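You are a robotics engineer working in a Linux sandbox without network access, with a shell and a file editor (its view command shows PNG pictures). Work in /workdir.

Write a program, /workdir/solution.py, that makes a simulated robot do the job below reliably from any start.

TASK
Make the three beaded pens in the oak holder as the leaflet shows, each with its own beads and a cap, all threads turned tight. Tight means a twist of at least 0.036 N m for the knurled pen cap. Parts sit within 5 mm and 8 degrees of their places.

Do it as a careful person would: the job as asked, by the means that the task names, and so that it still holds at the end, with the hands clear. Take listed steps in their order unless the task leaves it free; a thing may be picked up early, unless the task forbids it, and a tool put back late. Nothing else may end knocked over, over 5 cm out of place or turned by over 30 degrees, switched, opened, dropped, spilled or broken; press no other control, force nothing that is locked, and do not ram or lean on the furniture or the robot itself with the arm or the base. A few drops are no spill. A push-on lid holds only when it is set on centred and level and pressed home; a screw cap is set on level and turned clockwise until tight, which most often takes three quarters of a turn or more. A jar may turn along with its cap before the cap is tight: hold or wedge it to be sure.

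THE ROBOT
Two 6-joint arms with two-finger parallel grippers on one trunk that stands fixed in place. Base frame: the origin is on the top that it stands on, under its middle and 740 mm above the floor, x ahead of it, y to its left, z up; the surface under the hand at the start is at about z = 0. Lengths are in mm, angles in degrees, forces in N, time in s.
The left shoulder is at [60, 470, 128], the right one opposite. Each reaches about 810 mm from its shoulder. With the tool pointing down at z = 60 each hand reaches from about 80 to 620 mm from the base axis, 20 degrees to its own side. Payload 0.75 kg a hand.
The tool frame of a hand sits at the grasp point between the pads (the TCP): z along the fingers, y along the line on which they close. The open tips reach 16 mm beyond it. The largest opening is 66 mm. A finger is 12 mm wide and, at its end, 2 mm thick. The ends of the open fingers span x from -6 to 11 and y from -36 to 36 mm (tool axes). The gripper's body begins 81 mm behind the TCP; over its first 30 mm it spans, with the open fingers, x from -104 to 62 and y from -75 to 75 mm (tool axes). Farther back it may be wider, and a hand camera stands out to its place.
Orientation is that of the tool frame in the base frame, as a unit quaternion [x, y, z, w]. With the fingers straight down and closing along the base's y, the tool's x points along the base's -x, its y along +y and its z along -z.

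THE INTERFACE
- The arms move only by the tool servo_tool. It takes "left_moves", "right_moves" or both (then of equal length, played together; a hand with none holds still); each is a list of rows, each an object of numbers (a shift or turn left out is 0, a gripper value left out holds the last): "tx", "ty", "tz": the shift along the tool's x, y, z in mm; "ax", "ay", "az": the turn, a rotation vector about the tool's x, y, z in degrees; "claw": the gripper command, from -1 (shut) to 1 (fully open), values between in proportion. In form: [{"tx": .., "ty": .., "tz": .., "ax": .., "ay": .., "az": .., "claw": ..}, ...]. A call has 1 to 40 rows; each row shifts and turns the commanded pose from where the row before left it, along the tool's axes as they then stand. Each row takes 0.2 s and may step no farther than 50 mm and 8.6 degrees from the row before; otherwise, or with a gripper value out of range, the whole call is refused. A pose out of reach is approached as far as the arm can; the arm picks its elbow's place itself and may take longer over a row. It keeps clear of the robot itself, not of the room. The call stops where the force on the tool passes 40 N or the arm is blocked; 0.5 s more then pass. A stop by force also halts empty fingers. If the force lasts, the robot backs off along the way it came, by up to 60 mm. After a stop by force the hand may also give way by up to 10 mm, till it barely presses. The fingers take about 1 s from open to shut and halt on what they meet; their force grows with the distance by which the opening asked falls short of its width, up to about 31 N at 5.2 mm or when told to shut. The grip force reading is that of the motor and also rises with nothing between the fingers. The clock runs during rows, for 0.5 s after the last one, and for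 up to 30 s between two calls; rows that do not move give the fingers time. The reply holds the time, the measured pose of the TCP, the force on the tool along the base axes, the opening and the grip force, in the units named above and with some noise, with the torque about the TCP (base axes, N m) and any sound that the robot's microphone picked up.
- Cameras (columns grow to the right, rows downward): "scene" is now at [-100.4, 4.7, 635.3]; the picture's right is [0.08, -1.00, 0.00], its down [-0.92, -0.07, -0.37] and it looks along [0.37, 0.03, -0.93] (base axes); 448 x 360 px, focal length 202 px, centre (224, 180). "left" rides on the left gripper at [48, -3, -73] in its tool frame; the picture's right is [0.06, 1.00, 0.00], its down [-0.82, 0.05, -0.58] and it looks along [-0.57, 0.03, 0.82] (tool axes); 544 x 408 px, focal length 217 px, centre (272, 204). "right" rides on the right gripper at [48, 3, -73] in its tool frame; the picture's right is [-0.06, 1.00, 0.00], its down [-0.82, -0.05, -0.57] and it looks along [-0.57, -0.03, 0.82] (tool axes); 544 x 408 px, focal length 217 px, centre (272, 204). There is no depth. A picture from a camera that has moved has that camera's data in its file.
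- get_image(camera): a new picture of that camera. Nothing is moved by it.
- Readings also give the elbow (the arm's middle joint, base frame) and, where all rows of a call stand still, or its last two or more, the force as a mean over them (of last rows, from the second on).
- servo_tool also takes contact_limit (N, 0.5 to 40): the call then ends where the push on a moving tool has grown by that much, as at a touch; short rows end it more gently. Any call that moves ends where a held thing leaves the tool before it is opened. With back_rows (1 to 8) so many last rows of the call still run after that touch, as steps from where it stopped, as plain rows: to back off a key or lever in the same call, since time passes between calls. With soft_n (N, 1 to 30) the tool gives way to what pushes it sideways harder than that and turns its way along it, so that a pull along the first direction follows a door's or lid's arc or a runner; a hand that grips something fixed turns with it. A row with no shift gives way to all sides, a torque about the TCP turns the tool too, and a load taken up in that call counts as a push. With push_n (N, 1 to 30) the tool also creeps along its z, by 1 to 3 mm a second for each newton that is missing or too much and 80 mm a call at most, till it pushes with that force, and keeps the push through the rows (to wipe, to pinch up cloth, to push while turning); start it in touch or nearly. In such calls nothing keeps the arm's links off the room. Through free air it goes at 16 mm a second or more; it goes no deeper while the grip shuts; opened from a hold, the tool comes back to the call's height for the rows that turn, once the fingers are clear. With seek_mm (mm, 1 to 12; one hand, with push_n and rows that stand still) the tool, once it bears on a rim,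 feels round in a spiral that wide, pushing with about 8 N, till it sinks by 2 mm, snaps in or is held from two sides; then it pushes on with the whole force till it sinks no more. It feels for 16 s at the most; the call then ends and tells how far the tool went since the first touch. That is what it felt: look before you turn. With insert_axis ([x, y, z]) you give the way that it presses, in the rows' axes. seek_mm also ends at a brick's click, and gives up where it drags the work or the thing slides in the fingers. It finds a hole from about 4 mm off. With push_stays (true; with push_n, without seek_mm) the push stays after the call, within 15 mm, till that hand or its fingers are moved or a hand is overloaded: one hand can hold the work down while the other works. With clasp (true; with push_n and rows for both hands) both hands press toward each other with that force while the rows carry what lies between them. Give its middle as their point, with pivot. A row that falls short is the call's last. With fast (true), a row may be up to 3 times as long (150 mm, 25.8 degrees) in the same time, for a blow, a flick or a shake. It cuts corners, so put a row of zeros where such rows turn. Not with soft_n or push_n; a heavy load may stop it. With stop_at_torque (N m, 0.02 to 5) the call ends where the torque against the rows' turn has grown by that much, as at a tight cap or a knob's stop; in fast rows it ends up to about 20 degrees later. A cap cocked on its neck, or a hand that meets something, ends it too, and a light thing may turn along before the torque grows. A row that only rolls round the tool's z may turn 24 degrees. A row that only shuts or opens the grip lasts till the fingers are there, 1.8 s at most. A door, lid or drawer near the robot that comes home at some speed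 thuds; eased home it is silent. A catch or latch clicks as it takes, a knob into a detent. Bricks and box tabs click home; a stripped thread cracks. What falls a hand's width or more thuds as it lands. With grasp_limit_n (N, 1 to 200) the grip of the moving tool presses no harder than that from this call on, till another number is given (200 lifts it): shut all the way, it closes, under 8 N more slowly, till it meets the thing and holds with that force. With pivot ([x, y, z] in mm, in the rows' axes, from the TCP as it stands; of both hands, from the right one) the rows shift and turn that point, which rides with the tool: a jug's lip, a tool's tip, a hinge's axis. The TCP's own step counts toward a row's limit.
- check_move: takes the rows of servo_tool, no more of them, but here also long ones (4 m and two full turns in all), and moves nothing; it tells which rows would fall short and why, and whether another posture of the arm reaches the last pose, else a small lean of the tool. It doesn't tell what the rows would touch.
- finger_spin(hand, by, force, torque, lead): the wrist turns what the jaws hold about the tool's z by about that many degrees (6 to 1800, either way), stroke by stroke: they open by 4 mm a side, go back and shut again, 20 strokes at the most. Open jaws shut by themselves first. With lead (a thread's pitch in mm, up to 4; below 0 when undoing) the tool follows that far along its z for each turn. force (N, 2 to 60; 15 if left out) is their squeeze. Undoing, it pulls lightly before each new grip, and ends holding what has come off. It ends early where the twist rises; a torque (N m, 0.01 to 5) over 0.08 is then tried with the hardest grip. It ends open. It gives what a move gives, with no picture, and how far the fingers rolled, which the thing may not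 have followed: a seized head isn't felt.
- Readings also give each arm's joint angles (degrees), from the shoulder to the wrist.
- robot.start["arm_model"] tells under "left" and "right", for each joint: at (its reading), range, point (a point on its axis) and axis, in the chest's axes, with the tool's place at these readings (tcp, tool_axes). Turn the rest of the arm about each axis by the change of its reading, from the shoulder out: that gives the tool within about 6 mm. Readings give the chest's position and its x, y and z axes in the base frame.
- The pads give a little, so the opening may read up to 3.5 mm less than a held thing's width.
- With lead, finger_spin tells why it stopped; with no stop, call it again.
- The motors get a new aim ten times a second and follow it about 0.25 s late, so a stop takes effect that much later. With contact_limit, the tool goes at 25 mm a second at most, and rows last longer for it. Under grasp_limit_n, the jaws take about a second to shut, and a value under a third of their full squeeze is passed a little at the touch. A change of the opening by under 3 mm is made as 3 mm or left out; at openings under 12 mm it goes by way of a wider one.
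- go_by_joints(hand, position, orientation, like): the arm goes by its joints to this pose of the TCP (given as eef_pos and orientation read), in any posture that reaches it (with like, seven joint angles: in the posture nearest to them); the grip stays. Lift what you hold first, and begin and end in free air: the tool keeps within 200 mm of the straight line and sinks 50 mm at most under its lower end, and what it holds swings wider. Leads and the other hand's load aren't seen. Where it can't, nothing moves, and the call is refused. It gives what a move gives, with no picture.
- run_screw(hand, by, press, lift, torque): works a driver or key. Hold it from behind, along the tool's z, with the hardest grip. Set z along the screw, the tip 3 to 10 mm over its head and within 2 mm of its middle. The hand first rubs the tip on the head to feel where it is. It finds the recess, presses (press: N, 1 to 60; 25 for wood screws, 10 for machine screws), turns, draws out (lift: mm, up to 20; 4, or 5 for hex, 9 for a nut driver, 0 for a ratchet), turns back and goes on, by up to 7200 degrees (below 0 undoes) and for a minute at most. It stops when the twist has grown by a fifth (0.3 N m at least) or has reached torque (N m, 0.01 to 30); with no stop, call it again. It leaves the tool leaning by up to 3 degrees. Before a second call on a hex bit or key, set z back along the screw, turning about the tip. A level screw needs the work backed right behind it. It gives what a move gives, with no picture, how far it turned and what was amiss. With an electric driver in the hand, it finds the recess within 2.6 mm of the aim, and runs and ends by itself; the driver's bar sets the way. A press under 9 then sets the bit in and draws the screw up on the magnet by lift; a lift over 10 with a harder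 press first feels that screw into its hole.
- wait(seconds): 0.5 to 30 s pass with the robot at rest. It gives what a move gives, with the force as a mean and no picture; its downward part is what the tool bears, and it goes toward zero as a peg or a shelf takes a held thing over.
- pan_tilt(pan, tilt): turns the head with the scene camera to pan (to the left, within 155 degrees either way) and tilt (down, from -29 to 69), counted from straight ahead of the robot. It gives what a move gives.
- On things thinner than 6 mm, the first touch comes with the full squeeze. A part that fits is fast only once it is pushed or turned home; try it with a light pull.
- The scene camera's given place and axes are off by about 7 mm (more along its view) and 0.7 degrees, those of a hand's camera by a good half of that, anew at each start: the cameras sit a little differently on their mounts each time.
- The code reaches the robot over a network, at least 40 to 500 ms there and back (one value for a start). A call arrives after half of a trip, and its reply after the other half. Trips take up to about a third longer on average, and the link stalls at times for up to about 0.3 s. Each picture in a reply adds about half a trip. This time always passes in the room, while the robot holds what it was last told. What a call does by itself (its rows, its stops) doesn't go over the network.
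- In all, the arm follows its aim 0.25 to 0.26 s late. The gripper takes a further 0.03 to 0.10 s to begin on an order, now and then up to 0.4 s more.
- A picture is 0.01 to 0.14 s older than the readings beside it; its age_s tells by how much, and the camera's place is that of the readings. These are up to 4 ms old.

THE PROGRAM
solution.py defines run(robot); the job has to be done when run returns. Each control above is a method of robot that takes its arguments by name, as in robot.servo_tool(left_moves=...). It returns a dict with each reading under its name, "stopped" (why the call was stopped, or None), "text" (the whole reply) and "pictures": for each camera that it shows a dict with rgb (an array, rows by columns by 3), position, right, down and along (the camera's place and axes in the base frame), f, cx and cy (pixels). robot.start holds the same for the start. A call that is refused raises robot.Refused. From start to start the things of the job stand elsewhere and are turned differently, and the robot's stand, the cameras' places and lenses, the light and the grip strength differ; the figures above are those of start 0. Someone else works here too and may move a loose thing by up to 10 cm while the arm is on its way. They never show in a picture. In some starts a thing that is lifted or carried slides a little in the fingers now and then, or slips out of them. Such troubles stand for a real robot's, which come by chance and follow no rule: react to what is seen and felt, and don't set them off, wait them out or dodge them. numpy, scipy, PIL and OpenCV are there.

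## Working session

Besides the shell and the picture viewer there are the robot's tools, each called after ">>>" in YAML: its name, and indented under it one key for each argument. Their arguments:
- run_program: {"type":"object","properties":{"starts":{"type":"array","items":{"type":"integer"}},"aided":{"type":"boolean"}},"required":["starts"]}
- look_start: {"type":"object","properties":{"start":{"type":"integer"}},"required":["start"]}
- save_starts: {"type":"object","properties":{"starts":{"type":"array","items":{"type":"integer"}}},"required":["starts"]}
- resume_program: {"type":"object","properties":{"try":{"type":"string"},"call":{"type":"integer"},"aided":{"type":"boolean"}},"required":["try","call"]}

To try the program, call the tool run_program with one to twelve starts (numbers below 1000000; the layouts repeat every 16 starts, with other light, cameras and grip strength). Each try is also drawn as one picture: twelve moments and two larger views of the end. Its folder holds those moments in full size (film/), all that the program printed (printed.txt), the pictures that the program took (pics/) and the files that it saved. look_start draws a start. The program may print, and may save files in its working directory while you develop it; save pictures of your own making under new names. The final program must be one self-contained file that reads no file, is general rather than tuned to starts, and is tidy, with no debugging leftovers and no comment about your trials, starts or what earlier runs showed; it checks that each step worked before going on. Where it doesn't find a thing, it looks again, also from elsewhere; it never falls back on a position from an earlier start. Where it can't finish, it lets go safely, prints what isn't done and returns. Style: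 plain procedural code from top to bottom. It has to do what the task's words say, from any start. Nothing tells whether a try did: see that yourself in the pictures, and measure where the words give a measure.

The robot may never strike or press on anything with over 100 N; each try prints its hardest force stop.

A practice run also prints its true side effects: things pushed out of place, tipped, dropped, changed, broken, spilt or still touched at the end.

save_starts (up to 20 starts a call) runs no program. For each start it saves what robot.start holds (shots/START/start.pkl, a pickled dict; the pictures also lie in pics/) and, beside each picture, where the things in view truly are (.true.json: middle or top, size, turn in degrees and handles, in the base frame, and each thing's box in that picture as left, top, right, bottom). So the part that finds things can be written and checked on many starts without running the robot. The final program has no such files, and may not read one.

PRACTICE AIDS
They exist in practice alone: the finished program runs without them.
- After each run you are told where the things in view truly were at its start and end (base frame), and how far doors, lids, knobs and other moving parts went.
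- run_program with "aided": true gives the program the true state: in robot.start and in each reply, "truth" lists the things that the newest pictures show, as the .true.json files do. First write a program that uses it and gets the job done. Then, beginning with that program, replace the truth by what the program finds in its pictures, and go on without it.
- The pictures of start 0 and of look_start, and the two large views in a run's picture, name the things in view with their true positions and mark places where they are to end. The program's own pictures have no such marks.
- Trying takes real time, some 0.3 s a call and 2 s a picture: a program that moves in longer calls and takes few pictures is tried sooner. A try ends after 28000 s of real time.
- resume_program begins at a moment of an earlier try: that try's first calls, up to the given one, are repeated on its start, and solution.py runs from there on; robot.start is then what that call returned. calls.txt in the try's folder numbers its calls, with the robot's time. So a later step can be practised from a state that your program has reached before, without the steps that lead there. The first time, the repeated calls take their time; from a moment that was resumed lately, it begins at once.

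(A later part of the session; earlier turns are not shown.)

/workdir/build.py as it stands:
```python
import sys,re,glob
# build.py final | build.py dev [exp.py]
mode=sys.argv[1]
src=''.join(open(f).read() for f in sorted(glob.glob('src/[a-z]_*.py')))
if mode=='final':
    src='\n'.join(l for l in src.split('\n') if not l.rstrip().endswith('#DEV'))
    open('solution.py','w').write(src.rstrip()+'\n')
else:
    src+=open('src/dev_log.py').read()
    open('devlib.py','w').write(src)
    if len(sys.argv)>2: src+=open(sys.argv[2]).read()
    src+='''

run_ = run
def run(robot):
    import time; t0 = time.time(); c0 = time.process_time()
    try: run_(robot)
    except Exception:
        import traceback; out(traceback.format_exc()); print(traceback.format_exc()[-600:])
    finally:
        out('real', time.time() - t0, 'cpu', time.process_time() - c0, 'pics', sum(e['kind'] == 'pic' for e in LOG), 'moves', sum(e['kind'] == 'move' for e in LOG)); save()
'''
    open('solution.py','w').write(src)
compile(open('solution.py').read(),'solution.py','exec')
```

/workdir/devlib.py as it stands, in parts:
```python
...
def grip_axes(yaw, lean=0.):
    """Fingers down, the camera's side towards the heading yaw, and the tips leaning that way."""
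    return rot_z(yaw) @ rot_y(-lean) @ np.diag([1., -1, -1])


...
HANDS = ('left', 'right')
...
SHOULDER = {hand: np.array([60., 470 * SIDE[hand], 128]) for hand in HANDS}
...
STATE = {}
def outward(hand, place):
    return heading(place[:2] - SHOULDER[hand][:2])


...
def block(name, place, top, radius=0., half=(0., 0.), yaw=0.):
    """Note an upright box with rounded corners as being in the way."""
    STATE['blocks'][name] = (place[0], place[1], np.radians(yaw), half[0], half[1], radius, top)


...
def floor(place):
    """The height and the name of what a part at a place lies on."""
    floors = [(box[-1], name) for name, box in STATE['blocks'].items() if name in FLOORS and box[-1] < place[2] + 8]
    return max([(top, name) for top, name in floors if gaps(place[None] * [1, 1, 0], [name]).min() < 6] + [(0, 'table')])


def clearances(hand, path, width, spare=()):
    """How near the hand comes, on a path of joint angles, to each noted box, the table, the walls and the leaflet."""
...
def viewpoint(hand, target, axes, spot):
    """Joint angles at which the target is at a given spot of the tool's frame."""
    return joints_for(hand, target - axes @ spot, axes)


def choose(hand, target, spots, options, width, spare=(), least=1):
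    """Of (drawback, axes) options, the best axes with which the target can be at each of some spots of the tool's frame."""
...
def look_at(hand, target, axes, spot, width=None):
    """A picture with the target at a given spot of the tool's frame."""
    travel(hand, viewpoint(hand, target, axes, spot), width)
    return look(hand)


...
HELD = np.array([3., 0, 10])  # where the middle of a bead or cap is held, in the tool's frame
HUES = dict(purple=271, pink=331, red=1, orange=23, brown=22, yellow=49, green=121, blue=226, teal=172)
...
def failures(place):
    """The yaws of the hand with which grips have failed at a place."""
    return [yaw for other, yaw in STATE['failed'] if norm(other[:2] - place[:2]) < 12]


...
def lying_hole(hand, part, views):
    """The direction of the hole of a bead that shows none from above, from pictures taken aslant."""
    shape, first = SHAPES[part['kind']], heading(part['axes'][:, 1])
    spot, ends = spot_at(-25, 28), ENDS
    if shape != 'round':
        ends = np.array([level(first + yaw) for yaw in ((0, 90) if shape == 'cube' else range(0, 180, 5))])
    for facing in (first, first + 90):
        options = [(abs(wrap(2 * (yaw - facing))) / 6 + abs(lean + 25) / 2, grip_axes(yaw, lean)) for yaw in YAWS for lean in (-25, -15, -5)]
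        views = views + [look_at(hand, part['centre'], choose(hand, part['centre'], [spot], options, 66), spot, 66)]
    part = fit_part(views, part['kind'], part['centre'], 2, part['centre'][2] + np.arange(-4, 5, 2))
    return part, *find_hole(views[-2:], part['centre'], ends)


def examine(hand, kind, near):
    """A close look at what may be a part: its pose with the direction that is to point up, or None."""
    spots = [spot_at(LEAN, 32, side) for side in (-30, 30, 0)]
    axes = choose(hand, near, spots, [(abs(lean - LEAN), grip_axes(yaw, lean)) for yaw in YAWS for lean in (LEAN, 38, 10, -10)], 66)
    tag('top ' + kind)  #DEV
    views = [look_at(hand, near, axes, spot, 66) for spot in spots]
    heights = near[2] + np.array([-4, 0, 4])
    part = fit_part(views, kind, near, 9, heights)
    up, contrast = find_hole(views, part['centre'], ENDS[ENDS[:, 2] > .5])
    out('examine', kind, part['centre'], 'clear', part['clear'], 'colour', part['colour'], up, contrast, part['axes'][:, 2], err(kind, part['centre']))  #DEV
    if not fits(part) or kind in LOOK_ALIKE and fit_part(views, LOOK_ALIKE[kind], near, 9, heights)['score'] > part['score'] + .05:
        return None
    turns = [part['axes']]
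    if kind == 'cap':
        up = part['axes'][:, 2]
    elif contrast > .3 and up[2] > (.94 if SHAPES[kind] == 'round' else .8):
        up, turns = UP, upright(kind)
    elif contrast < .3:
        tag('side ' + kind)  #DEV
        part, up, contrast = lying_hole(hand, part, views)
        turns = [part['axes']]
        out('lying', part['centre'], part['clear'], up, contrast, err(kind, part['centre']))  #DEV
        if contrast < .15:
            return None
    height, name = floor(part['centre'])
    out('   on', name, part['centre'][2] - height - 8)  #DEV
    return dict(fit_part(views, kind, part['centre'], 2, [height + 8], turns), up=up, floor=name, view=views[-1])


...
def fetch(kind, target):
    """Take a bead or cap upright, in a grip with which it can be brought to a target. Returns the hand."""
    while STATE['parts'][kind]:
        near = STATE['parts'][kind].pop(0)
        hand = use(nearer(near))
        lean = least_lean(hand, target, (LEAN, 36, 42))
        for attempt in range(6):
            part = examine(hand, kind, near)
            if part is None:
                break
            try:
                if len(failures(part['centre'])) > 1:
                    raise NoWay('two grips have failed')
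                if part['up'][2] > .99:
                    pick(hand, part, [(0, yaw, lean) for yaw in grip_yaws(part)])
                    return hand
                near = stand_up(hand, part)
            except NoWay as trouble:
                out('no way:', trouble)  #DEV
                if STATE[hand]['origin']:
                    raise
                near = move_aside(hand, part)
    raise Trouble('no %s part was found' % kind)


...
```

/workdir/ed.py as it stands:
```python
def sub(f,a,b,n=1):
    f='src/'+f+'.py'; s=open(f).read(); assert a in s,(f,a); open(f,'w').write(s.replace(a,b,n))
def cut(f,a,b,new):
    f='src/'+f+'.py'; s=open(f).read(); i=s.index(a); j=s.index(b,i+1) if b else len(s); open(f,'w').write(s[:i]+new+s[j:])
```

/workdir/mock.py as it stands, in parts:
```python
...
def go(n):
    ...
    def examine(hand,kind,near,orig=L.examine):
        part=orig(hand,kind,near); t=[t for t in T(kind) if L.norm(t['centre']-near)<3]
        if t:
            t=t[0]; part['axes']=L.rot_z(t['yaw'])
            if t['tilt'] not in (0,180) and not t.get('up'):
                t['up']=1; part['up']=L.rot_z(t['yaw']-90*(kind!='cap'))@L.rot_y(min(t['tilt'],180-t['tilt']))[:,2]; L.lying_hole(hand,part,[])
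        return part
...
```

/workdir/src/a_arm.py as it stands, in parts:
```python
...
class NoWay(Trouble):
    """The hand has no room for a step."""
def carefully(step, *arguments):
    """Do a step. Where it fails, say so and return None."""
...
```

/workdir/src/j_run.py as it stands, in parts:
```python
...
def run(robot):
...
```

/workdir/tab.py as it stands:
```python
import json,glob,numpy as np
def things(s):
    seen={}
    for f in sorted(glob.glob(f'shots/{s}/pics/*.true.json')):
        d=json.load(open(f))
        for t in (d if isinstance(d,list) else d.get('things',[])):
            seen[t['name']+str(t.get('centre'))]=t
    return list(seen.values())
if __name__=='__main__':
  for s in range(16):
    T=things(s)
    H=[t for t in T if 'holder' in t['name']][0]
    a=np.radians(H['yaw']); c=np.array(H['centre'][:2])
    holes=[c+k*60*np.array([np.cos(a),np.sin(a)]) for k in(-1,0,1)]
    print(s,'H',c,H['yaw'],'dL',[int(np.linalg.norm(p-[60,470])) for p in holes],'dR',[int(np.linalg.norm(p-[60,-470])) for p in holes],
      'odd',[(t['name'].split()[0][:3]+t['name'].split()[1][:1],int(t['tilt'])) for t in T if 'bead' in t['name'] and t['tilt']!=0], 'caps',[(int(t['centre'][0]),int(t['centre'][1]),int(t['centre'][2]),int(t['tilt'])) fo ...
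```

```bash
cd /workdir && cat > t24.py <<'E'
import devlib as L, numpy as np
from devlib import *
for h in HANDS: STATE[h]=dict(zero=np.zeros(6),shift=np.zeros(3),load=np.zeros((0,3)))
STATE['blocks']={}; block('s',SHOULDER['left'],190,114)
for c in ([121,339,8.],[60+137*.8,470-137*.6,8]):
  c=np.array(c); inward=outward('left',c)+180
  print(c,inward)
  for lean in (45,38,29,20,10,0,-10,-20,-30,-40):
    row=[]
    for d in range(-180,180,15):
        axes=grip_axes(inward+d,lean); Q=[viewpoint('left',c,axes,s) for s in (HELD,HELD+[-8,0,25])]
        lw=min(map(leeway,Q)); cl=clearances('left',Q,32).min()
        row.append('%3d'%cl if lw>2.5 else '  .')
    print('%3d'%lean,''.join(x+' ' for x in row))
E
python t24.py; grep -B3 -A1 "robot's body" runs/030_start3/out.txt | cut -c1-200 | head -12
```

```text
[121. 339.   8.] 114.96898731910227
 45   .   .   .   .   . -48 -29  -6   8  10  10  10  10  10  10  10   8  -6 -29 -48   .   .   .   . 
 38   .   .   .   .   . -49 -34 -14   5  12  14  18  20  18  14  12   5 -14 -34 -49   .   .   .   . 
 29   .   .   .   .   .   . -40 -24  -4   7  15  17  20  17  15   7  -4 -24 -40 -49   .   .   .   . 
 20   .   .   .   .   .   .   .   . -17   1   1   1   4   1   1   1 -17 -33 -43   .   .   .   .   . 
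 10   .   .   .   .   .   .   .   .   .   .   .   .   .   .   .   .   .   .   .   .   .   .   .   . 
  0   .   .   .   .   .   .   .   .   .   .   .   .   .   .   .   .   .   .   .   .   .   .   .   . 
-10   .   . -44   .   .   .   .   .   .   .   .   .   .   .   .   .   .   .   .   .   .   .   .   . 
-20   .   .   . -29 -25 -39 -44 -49   .   .   .   .   .   .   .   .   .   .   . -39 -25 -29   .   . 
-30   .   .   . -13 -11 -29 -42 -49   .   .   .   .   .   .   .   .   . -49 -42 -29 -11 -13   .   . 
-40   .   .   .   .   2 -18 -36 -49   .   .   .   .   .   .   .   .   . -49 -36 -18   2   .   .   . 
[169.6 387.8   8. ] 143.13010235415598
 45   .   .   .   .   . -55 -35 -12   1   4   7  10  10  10   7   4   1 -12 -35 -55   .   .   .   . 
 38   .   .   .   .   . -56 -40 -20  -2   4   7  11  15  11   7   4  -2 -20 -40 -56   .   .   .   . 
 29   .   .   .   .   .   . -47 -30 -10   0   7   9  12   9   7   0 -10 -30 -47 -56   .   .   .   . 
 20   .   .   .   .   .   .   .   . -23  -6  -6  -5  -3  -5  -6  -6 -23 -40 -51 -56   .   .   .   . 
 10   .   .   .   .   .   .   .   .   .   .   . -25 -23 -25 -22 -23 -40 -51 -51   .   .   .   .   . 
  0   .   .   .   .   .   .   .   .   .   .   .   .   .   .   .   .   .   .   .   .   .   .   .   . 
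-10   .   . -51 -43 -46 -53 -51 -56 -66   .   .   .   .   .   .   .   .   .   .   .   .   . -51   . 
-20   .   .   . -31 -32 -46 -51 -56   .   .   .   .   .   .   .   .   .   .   . -46 -32 -31   .   . 
-30   .   .   . -20 -18 -36 -49 -56   .   .   .   .   .   .   .   .   .   . -49 -36 -18 -20   .   . 
-40   .   .   .   .  -4 -24 -43 -56   .   .   .   .   .   .   .   .   . -56 -43 -24  -4   .   .   . 
1466.7    peaks [(0.62, 121.0, 339.0), (0.55, 200.0, 328.0), (0.41, 374.0, 220.0), (0.41, 231.0, 555.0), (0.39, 351.0, 506.0)]
1483.1 examine cap [121.85 335.85  14.  ] clear 0.68 colour 1.0 [-0.46 -0.73  0.5 ] 0.25 [1.   0.08 0.  ] ('err', array([-2.03, -6.22,  7.  ]), 90)
1483.1 rival 0.52 1.0
1486.6    text: left hand out of reach, approached as far as the arm can: row 10 (row 10: the arm would meet the robot's body; short by 1.0 mm and 7.0 degrees)
1487.6 TROUBLE the left arm fell short of its aim
--
1841.9    peaks []
1841.9 found cap
1841.9    peaks [(0.75, 115.0, 364.0), (0.6, 228.0, 315.0), (0.49, 374.0, 220.0), (0.47, 96.0, 350.0), (0.45, 351.0, 508.0)]
1858.7    text: left hand out of reach, approached as far as the arm can: row 3 (row 3: the arm would meet the robot's body; short by 7.0 mm and 0.0 degrees)
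1859.6 TROUBLE the left arm fell short of its aim
--
```

```bash
cd /workdir && python - <<'E'
from ed import *
sub('f_pick',"""        views = views + [look_at(hand, part['centre'], choose(hand, part['centre'], [spot], options, 66), spot, 66)]
""","""        axes = carefully(choose, hand, part['centre'], [spot], options, 66)
        if axes is not None:
            views = views + [look_at(hand, part['centre'], axes, spot, 66)]
""")
sub('f_pick',"""        if contrast < .15:
            return None
""","""        if contrast < .15 and kind not in HUES and part['clear'] < .8:
            return None
""")
sub('f_pick',"up=up, floor=name, view=views[-1])","up=up, floor=name, view=views[-1],\n                sure=kind == 'cap' or contrast > .15)")
sub('f_pick',"""                if len(failures(part['centre'])) > 1:
                    raise NoWay('two grips have failed')
""","""                if not part['sure'] or len(failures(part['centre'])) > 1:
                    raise NoWay('the part cannot be taken as it lies')
""")
E
sed -i "s/; L.lying_hole(hand,part,\[\])/; kind=='cap' or L.lying_hole(hand,part,[])/" mock.py; python build.py dev exp.py; SHOW=tight,TROUBLE,STOP,no timeout 550 python mock.py 3 | cut -c1-170; grep -h "examine black\|examine white" runs/030_*/out.txt | cut -c1-120
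```

```text
no way: the left hand has no way to [121. 339.   8.]
All three pens are beaded, and their caps are tight.
3 time 1246 {'pink': 4, 'teal': 4, 'purple': 4}
 584.4 examine white [ 393.9 -214.4   15.8] clear 1.21 colour 0.95 [0. 0. 1.] 0.76 [0. 0. 1.] ('err', array([ 0.21,  1.3
 831.3 examine black [ 374.8  -175.75   14.4 ] clear 1.13 colour 0.95 [0.05 0.07 1.  ] 0.66 [0. 0. 1.] ('err', array([-0
 549.9 examine white [ 430.75 -152.1    15.4 ] clear 1.15 colour 0.91 [0. 0. 1.] 0.72 [0. 0. 1.] ('err', array([-0.36, -
 777.9 examine black [ 369.9  -124.15   19.2 ] clear 1.04 colour 0.99 [0. 0. 1.] 0.62 [0. 0. 1.] ('err', array([-0.3 , -
 719.3 examine white [ 492.9 -328.5    7.8] clear 0.93 colour 0.99 [-0.65  0.57  0.5 ] 0.0 [0. 0. 1.] ('err', array([-3.
 760.0 examine white [ 310.7 -303.8   16.8] clear 1.24 colour 1.0 [ 0.42 -0.48  0.77] -0.02 [0. 0. 1.] ('err', array([-4
 807.2 examine white [ 307.8 -305.4   17.2] clear 1.25 colour 1.0 [0. 0. 1.] 0.72 [0. 0. 1.] ('err', array([-3.96,  0.73
1064.3 examine black [ 358.8 -262.    13.8] clear 0.84 colour 0.97 [0.05 0.07 1.  ] 0.49 [0. 0. 1.] ('err', array([-3.44
 513.1 examine white [ 466.75 -190.1    16.6 ] clear 1.2 colour 0.95 [0. 0. 1.] 0.79 [0. 0. 1.] ('err', array([1.07, 0.9
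 779.8 examine black [502.3  -95.95   9.2 ] clear 1.12 colour 1.0 [0.09 0.15 0.98] 0.26 [0. 0. 1.] ('err', array([-0.08,
 540.5 examine white [ 255.95 -312.25   12.6 ] clear 1.15 colour 1.0 [0. 0. 1.] 0.75 [0. 0. 1.] ('err', array([ 4.56, -0
 787.6 examine black [ 381.75 -117.9    13.4 ] clear 1.01 colour 0.87 [-0.03  0.08  1.  ] 0.65 [0. 0. 1.] ('err', array(
 573.1 examine white [ 460.8  -250.65   16.  ] clear 1.24 colour 0.94 [0. 0. 1.] 0.72 [0. 0. 1.] ('err', array([-0.14,  
 808.5 examine black [ 513.05 -135.95    7.  ] clear 1.06 colour 1.0 [-0.17  0.03  0.98] 0.2 [0. 0. 1.] ('err', array([-
```

```bash
cd /workdir
cp -r src tmp/src_033
```

```text
(no output)
```

>>> run_program:
  starts: [0,1,3,4,5,6,7,8,9,12]
  aided: true

```text
start 0: the program ran to its end; ended at 3203 s after 1385 calls; force stops 0; side effects: none; picture: runs/033_start0/film.png
truly, at the start (base frame, mm): oak pen holder middle [284.0, -17.0, 23.0], turned -175.0 degrees; pink pen blank middle [363.0, 225.0, 82.0], turned -94.0 degrees; purple round bead middle [323.0, -270.0, 16.0], turned 143.0 degrees; white cube bead middle [396.0, -215.0, 16.0], turned -116.0 degrees; orange faceted bead middle [182.0, -293.0, 16.0], turned 152.0 degrees; teal pen blank middle [370.0, 345.0, 82.0], turned -94.0 degrees; yellow cube bead middle [422.0, -310.0, 16.0], turned -155.0 degrees; black round bead middle [377.0, -176.0, 16.0], turned -142.0 degrees; purple pen blank middle [367.0, 285.0, 82.0], turned -94.0 degrees; pink round bead middle [258.0, -182.0, 16.0], turned 67.0 degrees; blue cube bead middle [264.0, -127.0, 16.0], turned 49.0 degrees; brown round bead middle [305.0, -196.0, 16.0], turned -90.0 degrees; bead board middle [305.0, -224.0, 7.0], turned -90.0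 degrees; brown round bead middle [375.0, -252.0, 16.0], turned -90.0 degrees; brown round bead middle [235.0, -251.0, 16.0], turned -90.0 degrees; pen blank board middle [307.0, 289.0, 23.0], turned -94.0 degrees
truly, at the end (base frame, mm): oak pen holder middle [266.0, -32.0, 23.0], turned -176.0 degrees; black round bead middle [265.0, -30.0, 130.0], turned 167.0 degrees; purple pen blank middle [205.0, -36.0, 74.0], turned 75.0 degrees; green faceted bead middle [205.0, -37.0, 98.0], turned -129.0 degrees; pink round bead middle [205.0, -37.0, 114.0], turned 96.0 degrees; blue cube bead middle [205.0, -37.0, 130.0], turned 162.0 degrees; knurled pen cap middle [265.0, -30.0, 146.0], turned -168.0 degrees; knurled pen cap middle [204.0, -37.0, 146.0], turned 76.0 degrees; yellow tie-dyed t-shirt middle [256.0, 571.0, 34.0], its own corners (two of the hem, then the upper outer ends) [[336.0, 579.0, 2.0], [264.0, 568.0, 1.0], [207.0, 669.0, 1.0], [311.0, 495.0, 1.0]], the middle of its top edge [168.0, 595.0, 8.0], 20% lying open; pen blank board middle [306.0, 289.0, 23.0], turned -94.0 degrees; brown round bead middle [375.0, -252.0, 16.0], turned -90.0 degrees; brown round bead middle [235.0, -251.0, 16.0], turned -90.0 degrees; bead board middle [305.0, -224.0, 7.0], turned -90.0 degrees; brown round bead middle [305.0, -196.0, 16.0], turned -90.0 degrees
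All three pens are beaded, and their caps are tight.

start 1: the program ran to its end; ended at 2318 s after 1145 calls; force stops 0; side effects: none; picture: runs/033_start1/film.png
truly, at the start (base frame, mm): oak pen holder middle [346.0, 15.0, 23.0], turned 55.0 degrees; pink pen blank middle [375.0, 210.0, 82.0], turned -94.0 degrees; purple round bead middle [263.0, -190.0, 16.0], turned 166.0 degrees; white cube bead middle [429.0, -154.0, 16.0], turned -153.0 degrees; orange faceted bead middle [130.0, -335.0, 8.0], turned -58.0 degrees; teal pen blank middle [383.0, 329.0, 82.0], turned -94.0 degrees; yellow cube bead middle [414.0, -241.0, 16.0], turned -12.0 degrees; red faceted bead middle [198.0, -307.0, 16.0], turned -158.0 degrees; black round bead middle [367.0, -127.0, 16.0], turned -100.0 degrees; purple pen blank middle [379.0, 270.0, 82.0], turned -94.0 degrees; green faceted bead middle [174.0, -383.0, 8.0], turned -176.0 degrees; pink round bead middle [283.0, -281.0, 16.0], turned 62.0 degrees; blue cube bead middle [415.0, -281.0, 16.0], turned 12.0 degrees; knurled pen cap middle [197.0, 250.0, 16.0], turned -50.0 degrees; knurled pen cap middle [177.0, 298.0, 7.0], turned -83.0 degrees; pen blank board middle [319.0, 273.0, 23.0], turned -94.0 degrees
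truly, at the end (base frame, mm): oak pen holder middle [347.0, 18.0, 23.0], turned 54.0 degrees; pink pen blank middle [312.0, -30.0, 74.0], turned -5.0 degrees; teal pen blank middle [347.0, 17.0, 74.0], turned 93.0 degrees; yellow cube bead middle [347.0, 17.0, 98.0], turned -162.0 degrees; red faceted bead middle [347.0, 16.0, 114.0], turned 75.0 degrees; black round bead middle [347.0, 16.0, 130.0], turned 46.0 degrees; purple pen blank middle [382.0, 66.0, 74.0], turned 67.0 degrees; green faceted bead middle [382.0, 66.0, 98.0], turned 139.0 degrees; pink round bead middle [382.0, 65.0, 114.0], turned -65.0 degrees; blue cube bead middle [382.0, 65.0, 130.0], turned -83.0 degrees; knurled pen cap middle [347.0, 15.0, 146.0], turned -78.0 degrees; knurled pen cap middle [382.0, 64.0, 146.0], turned -134.0 degrees; yellow tie-dyed t-shirt middle [256.0, 571.0, 34.0], its own corners (two of the hem, then the upper outer ends) [[335.0, 579.0, 2.0], [264.0, 568.0, 1.0], [207.0, 669.0, 1.0], [310.0, 495.0, 1.0]], the middle of its top edge [168.0, 595.0, 8.0], 20% lying open; pen blank board middle [319.0, 274.0, 23.0], turned -94.0 degrees; brown round bead middle [372.0, -256.0, 16.0], turned -89.0 degrees; bead board middle [302.0, -230.0, 7.0], turned -89.0 degrees
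All three pens are beaded, and their caps are tight.

start 3: the program ran to its end; ended at 2603 s after 1272 calls; force stops 0; side effects: none; picture: runs/033_start3/film.png
truly, at the start (base frame, mm): oak pen holder middle [321.0, 45.0, 23.0], turned 169.0 degrees; pink pen blank middle [360.0, 243.0, 82.0], turned -84.0 degrees; purple round bead middle [242.0, -133.0, 16.0], turned -162.0 degrees; white cube bead middle [248.0, -314.0, 16.0], turned 16.0 degrees; orange faceted bead middle [184.0, -370.0, 8.0], turned 62.0 degrees; teal pen blank middle [348.0, 362.0, 82.0], turned -84.0 degrees; yellow cube bead middle [411.0, -265.0, 16.0], turned 22.0 degrees; red faceted bead middle [130.0, -317.0, 8.0], turned -24.0 degrees; black round bead middle [376.0, -121.0, 16.0], turned -15.0 degrees; purple pen blank middle [354.0, 302.0, 82.0], turned -84.0 degrees; green faceted bead middle [164.0, -150.0, 16.0], turned 16.0 degrees; pink round bead middle [296.0, -349.0, 8.0], turned 165.0 degrees; blue cube bead middle [392.0, -208.0, 16.0], turned 12.0 degrees; knurled pen cap middle [121.0, 339.0, 7.0], turned 96.0 degrees; brown round bead middle [279.0, -184.0, 16.0], turned -84.0 degrees; brown round bead middle [354.0, -232.0, 16.0], turned -84.0 degrees
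truly, at the end (base frame, mm): oak pen holder middle [313.0, 26.0, 23.0], turned 155.0 degrees; pink pen blank middle [367.0, 0.0, 74.0], turned -29.0 degrees; purple round bead middle [368.0, -1.0, 98.0], turned 47.0 degrees; white cube bead middle [367.0, 0.0, 114.0], turned -176.0 degrees; orange faceted bead middle [368.0, 0.0, 130.0], turned -90.0 degrees; teal pen blank middle [312.0, 26.0, 74.0], turned -41.0 degrees; yellow cube bead middle [312.0, 26.0, 98.0], turned 20.0 degrees; red faceted bead middle [311.0, 26.0, 114.0], turned 155.0 degrees; black round bead middle [311.0, 26.0, 130.0], turned -67.0 degrees; green faceted bead middle [257.0, 50.0, 98.0], turned -136.0 degrees; pink round bead middle [258.0, 50.0, 114.0], turned -84.0 degrees; blue cube bead middle [257.0, 50.0, 130.0], turned -147.0 degrees; knurled pen cap middle [311.0, 26.0, 146.0], turned 166.0 degrees; knurled pen cap middle [257.0, 50.0, 146.0], turned -152.0 degrees; yellow tie-dyed t-shirt middle [256.0, 571.0, 34.0], its own corners (two of the hem, then the upper outer ends) [[336.0, 579.0, 2.0], [264.0, 568.0, 1.0], [207.0, 669.0, 1.0], [311.0, 495.0, 1.0]], the middle of its top edge [168.0, 595.0, 8.0], 20% lying open; pen blank board middle [294.0, 296.0, 23.0], turned -84.0 degrees
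the left hand does not get to its place
the left hand does not get to its place
All three pens are beaded, and their caps are tight.

start 4: the program ran to its end; ended at 4564 s after 2074 calls; force stops 0; side effects: none; picture: runs/033_start4/film.png
truly, at the start (base frame, mm): oak pen holder middle [380.0, 21.0, 23.0], turned 155.0 degrees; pink pen blank middle [422.0, 208.0, 82.0], turned -88.0 degrees; purple round bead middle [407.0, -222.0, 16.0], turned -78.0 degrees; white cube bead middle [451.0, -255.0, 16.0], turned 59.0 degrees; orange faceted bead middle [233.0, -278.0, 16.0], turned 1.0 degrees; teal pen blank middle [418.0, 328.0, 82.0], turned -88.0 degrees; yellow cube bead middle [456.0, -174.0, 16.0], turned -64.0 degrees; black round bead middle [505.0, -141.0, 8.0], turned 76.0 degrees; purple pen blank middle [420.0, 268.0, 82.0], turned -88.0 degrees; pink round bead middle [315.0, -314.0, 16.0], turned 46.0 degrees; knurled pen cap middle [255.0, 305.0, 16.0], turned 176.0 degrees; brown round bead middle [345.0, -202.0, 16.0], turned -90.0 degrees; bead board middle [345.0, -230.0, 7.0], turned -90.0 degrees; brown round bead middle [275.0, -257.0, 16.0], turned -90.0 degrees; pen blank board middle [360.0, 265.0, 23.0], turned -88.0 degrees; beaded pen leaflet middle [618.0, 4.0, 133.0], turned -89.0 degrees
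truly, at the end (base frame, mm): oak pen holder middle [382.0, 24.0, 23.0], turned 156.0 degrees; pink pen blank middle [437.0, 0.0, 74.0], turned 151.0 degrees; purple round bead middle [438.0, -1.0, 98.0], turned -6.0 degrees; white cube bead middle [437.0, -1.0, 114.0], turned 101.0 degrees; orange faceted bead middle [437.0, -1.0, 130.0], turned 59.0 degrees; teal pen blank middle [383.0, 25.0, 74.0], turned -109.0 degrees; yellow cube bead middle [384.0, 26.0, 98.0], turned 149.0 degrees; red faceted bead middle [384.0, 26.0, 114.0], turned 121.0 degrees; black round bead middle [384.0, 27.0, 130.0], turned -56.0 degrees; green faceted bead middle [328.0, 47.0, 98.0], turned -61.0 degrees; pink round bead middle [328.0, 47.0, 114.0], turned -176.0 degrees; blue cube bead middle [328.0, 46.0, 130.0], turned 41.0 degrees; knurled pen cap middle [327.0, 46.0, 146.0], turned 14.0 degrees; knurled pen cap middle [384.0, 27.0, 146.0], turned -155.0 degrees; yellow tie-dyed t-shirt middle [306.0, 571.0, 34.0], its own corners (two of the hem, then the upper outer ends) [[385.0, 579.0, 2.0], [314.0, 568.0, 1.0], [257.0, 669.0, 1.0], [360.0, 495.0, 1.0]], the middle of its top edge [218.0, 595.0, 8.0], 20% lying open; pen blank board middle [360.0, 266.0, 23.0], turned -88.0 degrees
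the right hand has no way to [ 125. -548.   12.]
the right hand does not get to its place
the left hand does not get to its place
the left hand does not get to its place
the left hand does not get to its place
the left hand does not get to its place
the left hand does not get to its place
the left hand does not get to its place
the left hand does not get to its place
All three pens are beaded, and their caps are tight.

start 5: the program ran to its end; ended at 3908 s after 1959 calls; force stops 0; side effects: none; picture: runs/033_start5/film.png
truly, at the start (base frame, mm): oak pen holder middle [333.0, -11.0, 23.0], turned -41.0 degrees; pink pen blank middle [423.0, 175.0, 82.0], turned -91.0 degrees; purple round bead middle [397.0, -200.0, 16.0], turned -137.0 degrees; white cube bead middle [303.0, -215.0, 16.0], turned -114.0 degrees; teal pen blank middle [425.0, 295.0, 82.0], turned -91.0 degrees; yellow cube bead middle [483.0, -247.0, 8.0], turned 152.0 degrees; black round bead middle [380.0, -295.0, 16.0], turned -123.0 degrees; purple pen blank middle [424.0, 235.0, 82.0], turned -91.0 degrees; green faceted bead middle [122.0, -348.0, 8.0], turned -100.0 degrees; pink round bead middle [261.0, -132.0, 8.0], turned -12.0 degrees; blue cube bead middle [469.0, -306.0, 16.0], turned 167.0 degrees; knurled pen cap middle [269.0, 157.0, 16.0], turned -144.0 degrees; knurled pen cap middle [244.0, 265.0, 16.0], turned -156.0 degrees; brown round bead middle [345.0, -253.0, 16.0], turned -90.0 degrees; bead board middle [345.0, -280.0, 7.0], turned -90.0 degrees; brown round bead middle [415.0, -308.0, 16.0], turned -90.0 degrees
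truly, at the end (base frame, mm): oak pen holder middle [333.0, -12.0, 23.0], turned -41.0 degrees; pink pen blank middle [289.0, 26.0, 74.0], turned 1.0 degrees; purple round bead middle [289.0, 26.0, 98.0], turned 37.0 degrees; white cube bead middle [289.0, 26.0, 114.0], turned 59.0 degrees; orange faceted bead middle [289.0, 25.0, 130.0], turned -155.0 degrees; teal pen blank middle [333.0, -12.0, 74.0], turned -94.0 degrees; yellow cube bead middle [333.0, -13.0, 98.0], turned -83.0 degrees; red faceted bead middle [333.0, -13.0, 114.0], turned -117.0 degrees; black round bead middle [333.0, -13.0, 130.0], turned -75.0 degrees; green faceted bead middle [377.0, -52.0, 98.0], turned 58.0 degrees; pink round bead middle [377.0, -52.0, 114.0], turned 61.0 degrees; blue cube bead middle [377.0, -52.0, 130.0], turned -125.0 degrees; knurled pen cap middle [290.0, 25.0, 146.0], turned 138.0 degrees; knurled pen cap middle [377.0, -53.0, 146.0], turned 174.0 degrees; yellow tie-dyed t-shirt middle [306.0, 521.0, 34.0], its own corners (two of the hem, then the upper outer ends) [[386.0, 529.0, 2.0], [314.0, 518.0, 1.0], [257.0, 619.0, 1.0], [361.0, 445.0, 1.0]], the middle of its top edge [218.0, 545.0, 8.0], 20% lying open; brown round bead middle [275.0, -308.0, 16.0], turned -90.0 degrees
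the purple part does not go onto the rod
the black part does not go onto the rod
the right hand does not get to its place
the right hand does not get to its place
All three pens are beaded, and their caps are tight.

start 6: the program ran to its end; ended at 3276 s after 1505 calls; force stops 1, the hardest at 47 N; side effects: none; picture: runs/033_start6/film.png
truly, at the start (base frame, mm): oak pen holder middle [370.0, -7.0, 23.0], turned 61.0 degrees; pink pen blank middle [405.0, 170.0, 82.0], turned -90.0 degrees; purple round bead middle [431.0, -232.0, 16.0], turned -55.0 degrees; white cube bead middle [302.0, -212.0, 16.0], turned 147.0 degrees; teal pen blank middle [405.0, 290.0, 82.0], turned -90.0 degrees; red faceted bead middle [194.0, -384.0, 9.0], turned -85.0 degrees; black round bead middle [464.0, -270.0, 16.0], turned 28.0 degrees; purple pen blank middle [405.0, 230.0, 82.0], turned -90.0 degrees; blue cube bead middle [385.0, -151.0, 8.0], turned -34.0 degrees; knurled pen cap middle [246.0, 306.0, 16.0], turned 118.0 degrees; knurled pen cap middle [211.0, 348.0, 8.0], turned 74.0 degrees; pen blank board middle [345.0, 230.0, 23.0], turned -90.0 degrees; brown round bead middle [345.0, -252.0, 16.0], turned -90.0 degrees; bead board middle [345.0, -280.0, 7.0], turned -90.0 degrees; brown round bead middle [275.0, -307.0, 16.0], turned -90.0 degrees; beaded pen leaflet middle [603.0, -83.0, 133.0], turned -89.0 degrees
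truly, at the end (base frame, mm): oak pen holder middle [338.0, -23.0, 23.0], turned 54.0 degrees; pink pen blank middle [313.0, 296.0, 16.0], turned 125.0 degrees; teal pen blank middle [338.0, -23.0, 74.0], turned -92.0 degrees; yellow cube bead middle [337.0, -23.0, 98.0], turned -79.0 degrees; red faceted bead middle [337.0, -23.0, 114.0], turned 22.0 degrees; black round bead middle [338.0, -23.0, 130.0], turned -146.0 degrees; purple pen blank middle [373.0, 26.0, 74.0], turned -121.0 degrees; green faceted bead middle [373.0, 26.0, 98.0], turned 143.0 degrees; pink round bead middle [373.0, 26.0, 114.0], turned -120.0 degrees; blue cube bead middle [373.0, 26.0, 130.0], turned -17.0 degrees; yellow tie-dyed t-shirt middle [306.0, 521.0, 34.0], its own corners (two of the hem, then the upper outer ends) [[386.0, 529.0, 2.0], [314.0, 518.0, 1.0], [257.0, 619.0, 1.0], [361.0, 445.0, 1.0]], the middle of its top edge [218.0, 545.0, 8.0], 20% lying open; brown round bead middle [298.0, -338.0, 16.0], turned -77.0 degrees; brown round bead middle [410.0, -341.0, 17.0], turned -71.0 degrees; brown round bead middle [343.0, -290.0, 17.0], turned -96.0 degrees; bead board middle [342.0, -315.0, 7.0], turned -97.0 degrees; pen blank board middle [346.0, 229.0, 23.0], turned -90.0 degrees
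the right hand has no way to [ 192. -383.    8.]
the right hand has no way to [ 192. -383.    8.]
the left hand has no way to [360. 538.  12.]
the cap part does not go onto the rod
the left hand does not get to its place
the cap part does not go onto the rod
the left arm was stopped: stopped in row 6 (left hand): the force on the tool passed its limit at 47 N (the readings are from after the stop); the commanded pose is now the measured one
the cap part does not go onto the rod
the cap part does not go onto the rod
the left hand does not get to its place
Stopped: six tries have failed. Not done: cap tight on the pink pen; cap tight on the teal pen; cap tight on the purple pen.

start 7: the program ran to its end; ended at 3422 s after 1408 calls; force stops 0; side effects: none; picture: runs/033_start7/film.png
truly, at the start (base frame, mm): oak pen holder middle [314.0, -65.0, 23.0], turned -160.0 degrees; pink pen blank middle [426.0, 136.0, 82.0], turned -92.0 degrees; purple round bead middle [437.0, -156.0, 8.0], turned -58.0 degrees; white cube bead middle [387.0, -188.0, 16.0], turned -24.0 degrees; teal pen blank middle [430.0, 256.0, 82.0], turned -92.0 degrees; yellow cube bead middle [495.0, -361.0, 8.0], turned 74.0 degrees; red faceted bead middle [192.0, -367.0, 9.0], turned -92.0 degrees; black round bead middle [469.0, -266.0, 16.0], turned -173.0 degrees; purple pen blank middle [428.0, 196.0, 82.0], turned -92.0 degrees; blue cube bead middle [311.0, -236.0, 16.0], turned 174.0 degrees; knurled pen cap middle [241.0, 156.0, 16.0], turned -106.0 degrees; knurled pen cap middle [282.0, 164.0, 16.0], turned -141.0 degrees; knurled pen cap middle [241.0, 281.0, 16.0], turned 69.0 degrees; brown round bead middle [415.0, -307.0, 16.0], turned -90.0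 degrees; brown round bead middle [345.0, -252.0, 16.0], turned -90.0 degrees; bead board middle [345.0, -280.0, 7.0], turned -90.0 degrees
truly, at the end (base frame, mm): oak pen holder middle [312.0, -65.0, 23.0], turned -159.0 degrees; pink pen blank middle [368.0, -43.0, 74.0], turned -101.0 degrees; purple round bead middle [368.0, -43.0, 98.0], turned -49.0 degrees; white cube bead middle [369.0, -43.0, 114.0], turned 125.0 degrees; orange faceted bead middle [369.0, -44.0, 130.0], turned -145.0 degrees; teal pen blank middle [312.0, -65.0, 74.0], turned -143.0 degrees; yellow cube bead middle [311.0, -66.0, 98.0], turned -23.0 degrees; red faceted bead middle [311.0, -66.0, 114.0], turned 30.0 degrees; black round bead middle [311.0, -66.0, 130.0], turned 61.0 degrees; purple pen blank middle [257.0, -87.0, 74.0], turned -58.0 degrees; green faceted bead middle [257.0, -88.0, 98.0], turned 84.0 degrees; pink round bead middle [258.0, -88.0, 114.0], turned -45.0 degrees; blue cube bead middle [258.0, -88.0, 130.0], turned 138.0 degrees; knurled pen cap middle [311.0, -66.0, 146.0], turned 123.0 degrees; knurled pen cap middle [368.0, -43.0, 146.0], turned 165.0 degrees; knurled pen cap middle [259.0, -88.0, 146.0], turned 152.0 degrees
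the purple pen does not go into its hole
the right hand does not get to its place
the right arm was stopped: stopped in row 19 (right hand): the held thing left the tool; the commanded pose is now the measured one
All three pens are beaded, and their caps are tight.

start 8: the program ran to its end; ended at 3894 s after 1693 calls; force stops 0; side effects: none; picture: runs/033_start8/film.png
truly, at the start (base frame, mm): oak pen holder middle [283.0, 47.0, 23.0], turned -174.0 degrees; pink pen blank middle [408.0, 272.0, 82.0], turned -93.0 degrees; purple round bead middle [374.0, -353.0, 9.0], turned -143.0 degrees; white cube bead middle [390.0, -254.0, 16.0], turned -7.0 degrees; orange faceted bead middle [146.0, -187.0, 8.0], turned 165.0 degrees; teal pen blank middle [415.0, 392.0, 82.0], turned -93.0 degrees; yellow cube bead middle [306.0, -176.0, 16.0], turned 166.0 degrees; red faceted bead middle [169.0, -176.0, 9.0], turned 89.0 degrees; black round bead middle [458.0, -147.0, 16.0], turned -2.0 degrees; purple pen blank middle [412.0, 332.0, 82.0], turned -93.0 degrees; green faceted bead middle [164.0, -266.0, 8.0], turned -116.0 degrees; pink round bead middle [416.0, -110.0, 16.0], turned -131.0 degrees; blue cube bead middle [322.0, -312.0, 8.0], turned -90.0 degrees; knurled pen cap middle [263.0, 260.0, 16.0], turned 10.0 degrees; brown round bead middle [345.0, -152.0, 16.0], turned -90.0 degrees; brown round bead middle [275.0, -207.0, 16.0], turned -90.0 degrees
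truly, at the end (base frame, mm): oak pen holder middle [284.0, 47.0, 23.0], turned -174.0 degrees; purple pen blank middle [224.0, 40.0, 74.0], turned 133.0 degrees; green faceted bead middle [224.0, 40.0, 98.0], turned -91.0 degrees; pink round bead middle [224.0, 40.0, 114.0], turned -135.0 degrees; blue cube bead middle [223.0, 40.0, 130.0], turned -40.0 degrees; knurled pen cap middle [223.0, 40.0, 146.0], turned 112.0 degrees; pen blank board middle [352.0, 336.0, 23.0], turned -93.0 degrees; yellow tie-dyed t-shirt middle [306.0, 621.0, 34.0], its own corners (two of the hem, then the upper outer ends) [[386.0, 629.0, 2.0], [314.0, 618.0, 1.0], [257.0, 719.0, 1.0], [361.0, 545.0, 1.0]], the middle of its top edge [218.0, 645.0, 8.0], 20% lying open; brown round bead middle [275.0, -207.0, 16.0], turned -90.0 degrees; brown round bead middle [415.0, -208.0, 16.0], turned -90.0 degrees; bead board middle [345.0, -180.0, 7.0], turned -90.0 degrees; brown round bead middle [345.0, -152.0, 16.0], turned -90.0 degrees
no green part was found
the black part does not go onto the rod
the left hand has no way to [ 94. 372.  12.]
the left hand does not get to its place
All three pens are beaded, and their caps are tight.

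start 9: the program ran to its end; ended at 1164 s after 632 calls; force stops 0; side effects: none; picture: runs/033_start9/film.png
truly, at the start (base frame, mm): oak pen holder middle [283.0, -85.0, 23.0], turned 26.0 degrees; pink pen blank middle [405.0, 120.0, 82.0], turned -90.0 degrees; purple round bead middle [343.0, -436.0, 16.0], turned -73.0 degrees; white cube bead middle [379.0, -392.0, 16.0], turned 64.0 degrees; teal pen blank middle [405.0, 240.0, 82.0], turned -90.0 degrees; yellow cube bead middle [312.0, -294.0, 16.0], turned 175.0 degrees; red faceted bead middle [246.0, -399.0, 16.0], turned -13.0 degrees; black round bead middle [469.0, -425.0, 16.0], turned 80.0 degrees; purple pen blank middle [405.0, 180.0, 82.0], turned -90.0 degrees; green faceted bead middle [281.0, -473.0, 8.0], turned 164.0 degrees; pink round bead middle [471.0, -233.0, 16.0], turned -32.0 degrees; blue cube bead middle [499.0, -368.0, 8.0], turned -101.0 degrees; pen blank board middle [345.0, 180.0, 23.0], turned -90.0 degrees; brown round bead middle [415.0, -357.0, 16.0], turned -90.0 degrees; brown round bead middle [345.0, -302.0, 16.0], turned -90.0 degrees; brown round bead middle [275.0, -357.0, 16.0], turned -90.0 degrees
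truly, at the end (base frame, mm): oak pen holder middle [283.0, -85.0, 23.0], turned 26.0 degrees; black round bead middle [469.0, -425.0, 16.0], turned 80.0 degrees; blue cube bead middle [499.0, -368.0, 8.0], turned -101.0 degrees; knurled pen cap middle [241.0, 192.0, 16.0], turned -18.0 degrees; knurled pen cap middle [81.0, 121.0, 8.0], turned -142.0 degrees; yellow tie-dyed t-shirt middle [306.0, 471.0, 34.0], its own corners (two of the hem, then the upper outer ends) [[385.0, 479.0, 2.0], [314.0, 468.0, 1.0], [257.0, 569.0, 1.0], [360.0, 395.0, 1.0]], the middle of its top edge [218.0, 495.0, 8.0], 20% lying open; brown round bead middle [275.0, -358.0, 16.0], turned -90.0 degrees; brown round bead middle [415.0, -357.0, 16.0], turned -90.0 degrees; bead board middle [345.0, -330.0, 7.0], turned -90.0 degrees; brown round bead middle [345.0, -303.0, 16.0], turned -90.0 degrees; pen blank board middle [344.0, 180.0, 23.0], turned -90.0 degrees
the right hand has no way to [ 179. -449.    8.]
the right hand has no way to [ 179. -450.    8.]
the right hand has no way to [ 179. -450.    8.]
the right hand has no way to [ 179. -450.    8.]
the right hand has no way to [ 179. -450.    8.]
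the right hand has no way to [ 179. -450.    8.]
Stopped: six tries have failed. Not done: orange bead onto the pink pen; black bead onto the teal pen; blue bead onto the purple pen; cap tight on the pink pen; cap tight on the teal pen; cap tight on the purple pen.

start 12: the program ran to its end; ended at 2349 s after 1159 calls; force stops 0; side effects: none; picture: runs/033_start12/film.png
truly, at the start (base frame, mm): oak pen holder middle [327.0, 53.0, 23.0], turned -23.0 degrees; pink pen blank middle [386.0, 276.0, 82.0], turned -88.0 degrees; purple round bead middle [308.0, -86.0, 16.0], turned 43.0 degrees; white cube bead middle [494.0, -224.0, 8.0], turned 92.0 degrees; orange faceted bead middle [141.0, -302.0, 8.0], turned 165.0 degrees; teal pen blank middle [381.0, 396.0, 82.0], turned -88.0 degrees; yellow cube bead middle [382.0, -217.0, 16.0], turned -170.0 degrees; red faceted bead middle [214.0, -325.0, 8.0], turned -93.0 degrees; black round bead middle [530.0, -171.0, 8.0], turned -55.0 degrees; purple pen blank middle [384.0, 336.0, 82.0], turned -88.0 degrees; green faceted bead middle [167.0, -100.0, 8.0], turned 48.0 degrees; pink round bead middle [325.0, -185.0, 16.0], turned -85.0 degrees; blue cube bead middle [218.0, -89.0, 16.0], turned -56.0 degrees; knurled pen cap middle [217.0, 356.0, 16.0], turned -130.0 degrees; knurled pen cap middle [221.0, 409.0, 16.0], turned -56.0 degrees; brown round bead middle [345.0, -152.0, 16.0], turned -90.0 degrees
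truly, at the end (base frame, mm): oak pen holder middle [327.0, 52.0, 23.0], turned -23.0 degrees; pink pen blank middle [272.0, 75.0, 74.0], turned -88.0 degrees; purple round bead middle [273.0, 75.0, 98.0], turned -176.0 degrees; white cube bead middle [273.0, 75.0, 114.0], turned -14.0 degrees; orange faceted bead middle [273.0, 75.0, 130.0], turned -168.0 degrees; teal pen blank middle [327.0, 51.0, 74.0], turned 127.0 degrees; yellow cube bead middle [328.0, 51.0, 98.0], turned 28.0 degrees; red faceted bead middle [328.0, 50.0, 114.0], turned -154.0 degrees; black round bead middle [328.0, 50.0, 130.0], turned 150.0 degrees; purple pen blank middle [383.0, 29.0, 74.0], turned -49.0 degrees; green faceted bead middle [383.0, 30.0, 98.0], turned -70.0 degrees; pink round bead middle [383.0, 30.0, 114.0], turned 74.0 degrees; blue cube bead middle [383.0, 30.0, 130.0], turned 18.0 degrees; knurled pen cap middle [272.0, 75.0, 146.0], turned -111.0 degrees; knurled pen cap middle [383.0, 31.0, 146.0], turned -177.0 degrees; knurled pen cap middle [328.0, 50.0, 146.0], turned -129.0 degrees
the left hand does not get to its place
All three pens are beaded, and their caps are tight.
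```

```bash
cd /workdir
for s in 0 1 3 4 5 6 7 8 9 12; do echo "== $s $(tail -1 runs/033_start$s/out.txt)"; grep -E "TROUBLE|text:|no way|tight route|STOPPED" runs/033_start$s/out.txt | cut -c1-150 | head -14; done
```

```text
== 0 3202.9 real 3242.53 cpu 73.91 pics 309 moves 985
== 1 2317.7 real 2356.35 cpu 51.36 pics 260 moves 817
 884.1 no way: the left hand has no way to [177. 300.   8.]
== 3 2603.1 real 2545.8 cpu 77.24 pics 305 moves 905
1313.3 no way: the left hand has no way to [120. 339.   8.]
1635.2 TROUBLE in close_pen the left hand does not get to its place
1877.5 TROUBLE in close_pen the left hand does not get to its place
== 4 4564.2 real 4407.06 cpu 181.7 pics 494 moves 1462
 811.7 TROUBLE in put_on the right hand has no way to [ 125. -548.   12.]
1017.8 no way: the right hand has no way to [ 471. -346.    8.]
1418.0 TROUBLE in close_pen the right hand does not get to its place
1631.1 TROUBLE in close_pen the left hand does not get to its place
1995.1 TROUBLE in close_pen the left hand does not get to its place
2541.7 TROUBLE in close_pen the left hand does not get to its place
2855.2 TROUBLE in close_pen the left hand does not get to its place
3044.9 TROUBLE in close_pen the left hand does not get to its place
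3208.0 TROUBLE in close_pen the left hand does not get to its place
3600.9 TROUBLE in close_pen the left hand does not get to its place
== 5 3908.2 real 3783.38 cpu 114.34 pics 461 moves 1409
 656.1 TROUBLE in put_on the purple part does not go onto the rod
1705.4 TROUBLE in put_on the black part does not go onto the rod
2655.0 TROUBLE in close_pen the right hand does not get to its place
3012.6 TROUBLE in close_pen the right hand does not get to its place
== 6 3275.8 real 2063.79 cpu 153.83 pics 554 moves 926
 717.8 TROUBLE in choose the right hand has no way to [ 192. -383.    8.]
 717.8 TROUBLE in choose the right hand has no way to [ 192. -383.    8.]
 717.8 no way: the part cannot be taken as it lies
 783.1    text: heard: thud, thud
 907.4 TROUBLE in put_on the left hand has no way to [360. 538.  12.]
1597.6 TROUBLE in close_pen the cap part does not go onto the rod
1754.0 no way: the left hand has no way to [249. 303.  16.]
2087.1 no way: the left hand does not get to its place
2087.1 TROUBLE in close_pen the left hand does not get to its place
2437.6 TROUBLE in close_pen the cap part does not go onto the rod
2597.4 no way: the left hand has no way to [277. 274.  16.]
2610.5    text: stopped in row 6 (left hand): the force on the tool passed its limit at 47 N (the readings are from after the stop); the commanded pos
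2614.1 TROUBLE in close_pen the left arm was stopped: stopped in row 6 (left hand): the force on the tool passed its limit at 47 N (the readings are f
2919.5 TROUBLE in close_pen the cap part does not go onto the rod
== 7 3421.3 real 3228.36 cpu 93.19 pics 336 moves 986
 381.1 TROUBLE in insert_pen the purple pen does not go into its hole
2285.2 TROUBLE in close_pen the right hand does not get to its place
2612.4    text: stopped in row 19 (right hand): the held thing left the tool; the commanded pose is now the measured one
2624.1 TROUBLE in close_pen the right arm was stopped: stopped in row 19 (right hand): the held thing left the tool; the commanded pose is now the mea
== 8 3894.2 real 3563.71 cpu 102.6 pics 405 moves 1211
 591.5 TROUBLE in put_on no green part was found
1516.6 TROUBLE in put_on the black part does not go onto the rod
1860.0 TROUBLE in put_on the left hand has no way to [ 94. 372.  12.]
2412.2 TROUBLE in close_pen the left hand does not get to its place
== 9 1164.3 real 711.39 cpu 102.51 pics 247 moves 369
 610.1 no way: the right hand has no way to [ 179. -449.    8.]
 610.1 TROUBLE in put_on the right hand has no way to [ 179. -449.    8.]
 714.4 no way: the right hand has no way to [ 179. -450.    8.]
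 714.4 TROUBLE in put_on the right hand has no way to [ 179. -450.    8.]
 821.2 no way: the right hand has no way to [ 179. -450.    8.]
 821.2 TROUBLE in put_on the right hand has no way to [ 179. -450.    8.]
 927.6 no way: the right hand has no way to [ 179. -450.    8.]
 927.6 TROUBLE in put_on the right hand has no way to [ 179. -450.    8.]
1032.3 no way: the right hand has no way to [ 179. -450.    8.]
1032.3 TROUBLE in put_on the right hand has no way to [ 179. -450.    8.]
1139.5 no way: the right hand has no way to [ 179. -450.    8.]
1139.5 TROUBLE in put_on the right hand has no way to [ 179. -450.    8.]
1155.1 STOPPED six tries have failed orange bead onto the pink pen
== 12 2349.2 real 2239.33 cpu 60.45 pics 270 moves 825
1931.5 TROUBLE in close_pen the left hand does not get to its place
```

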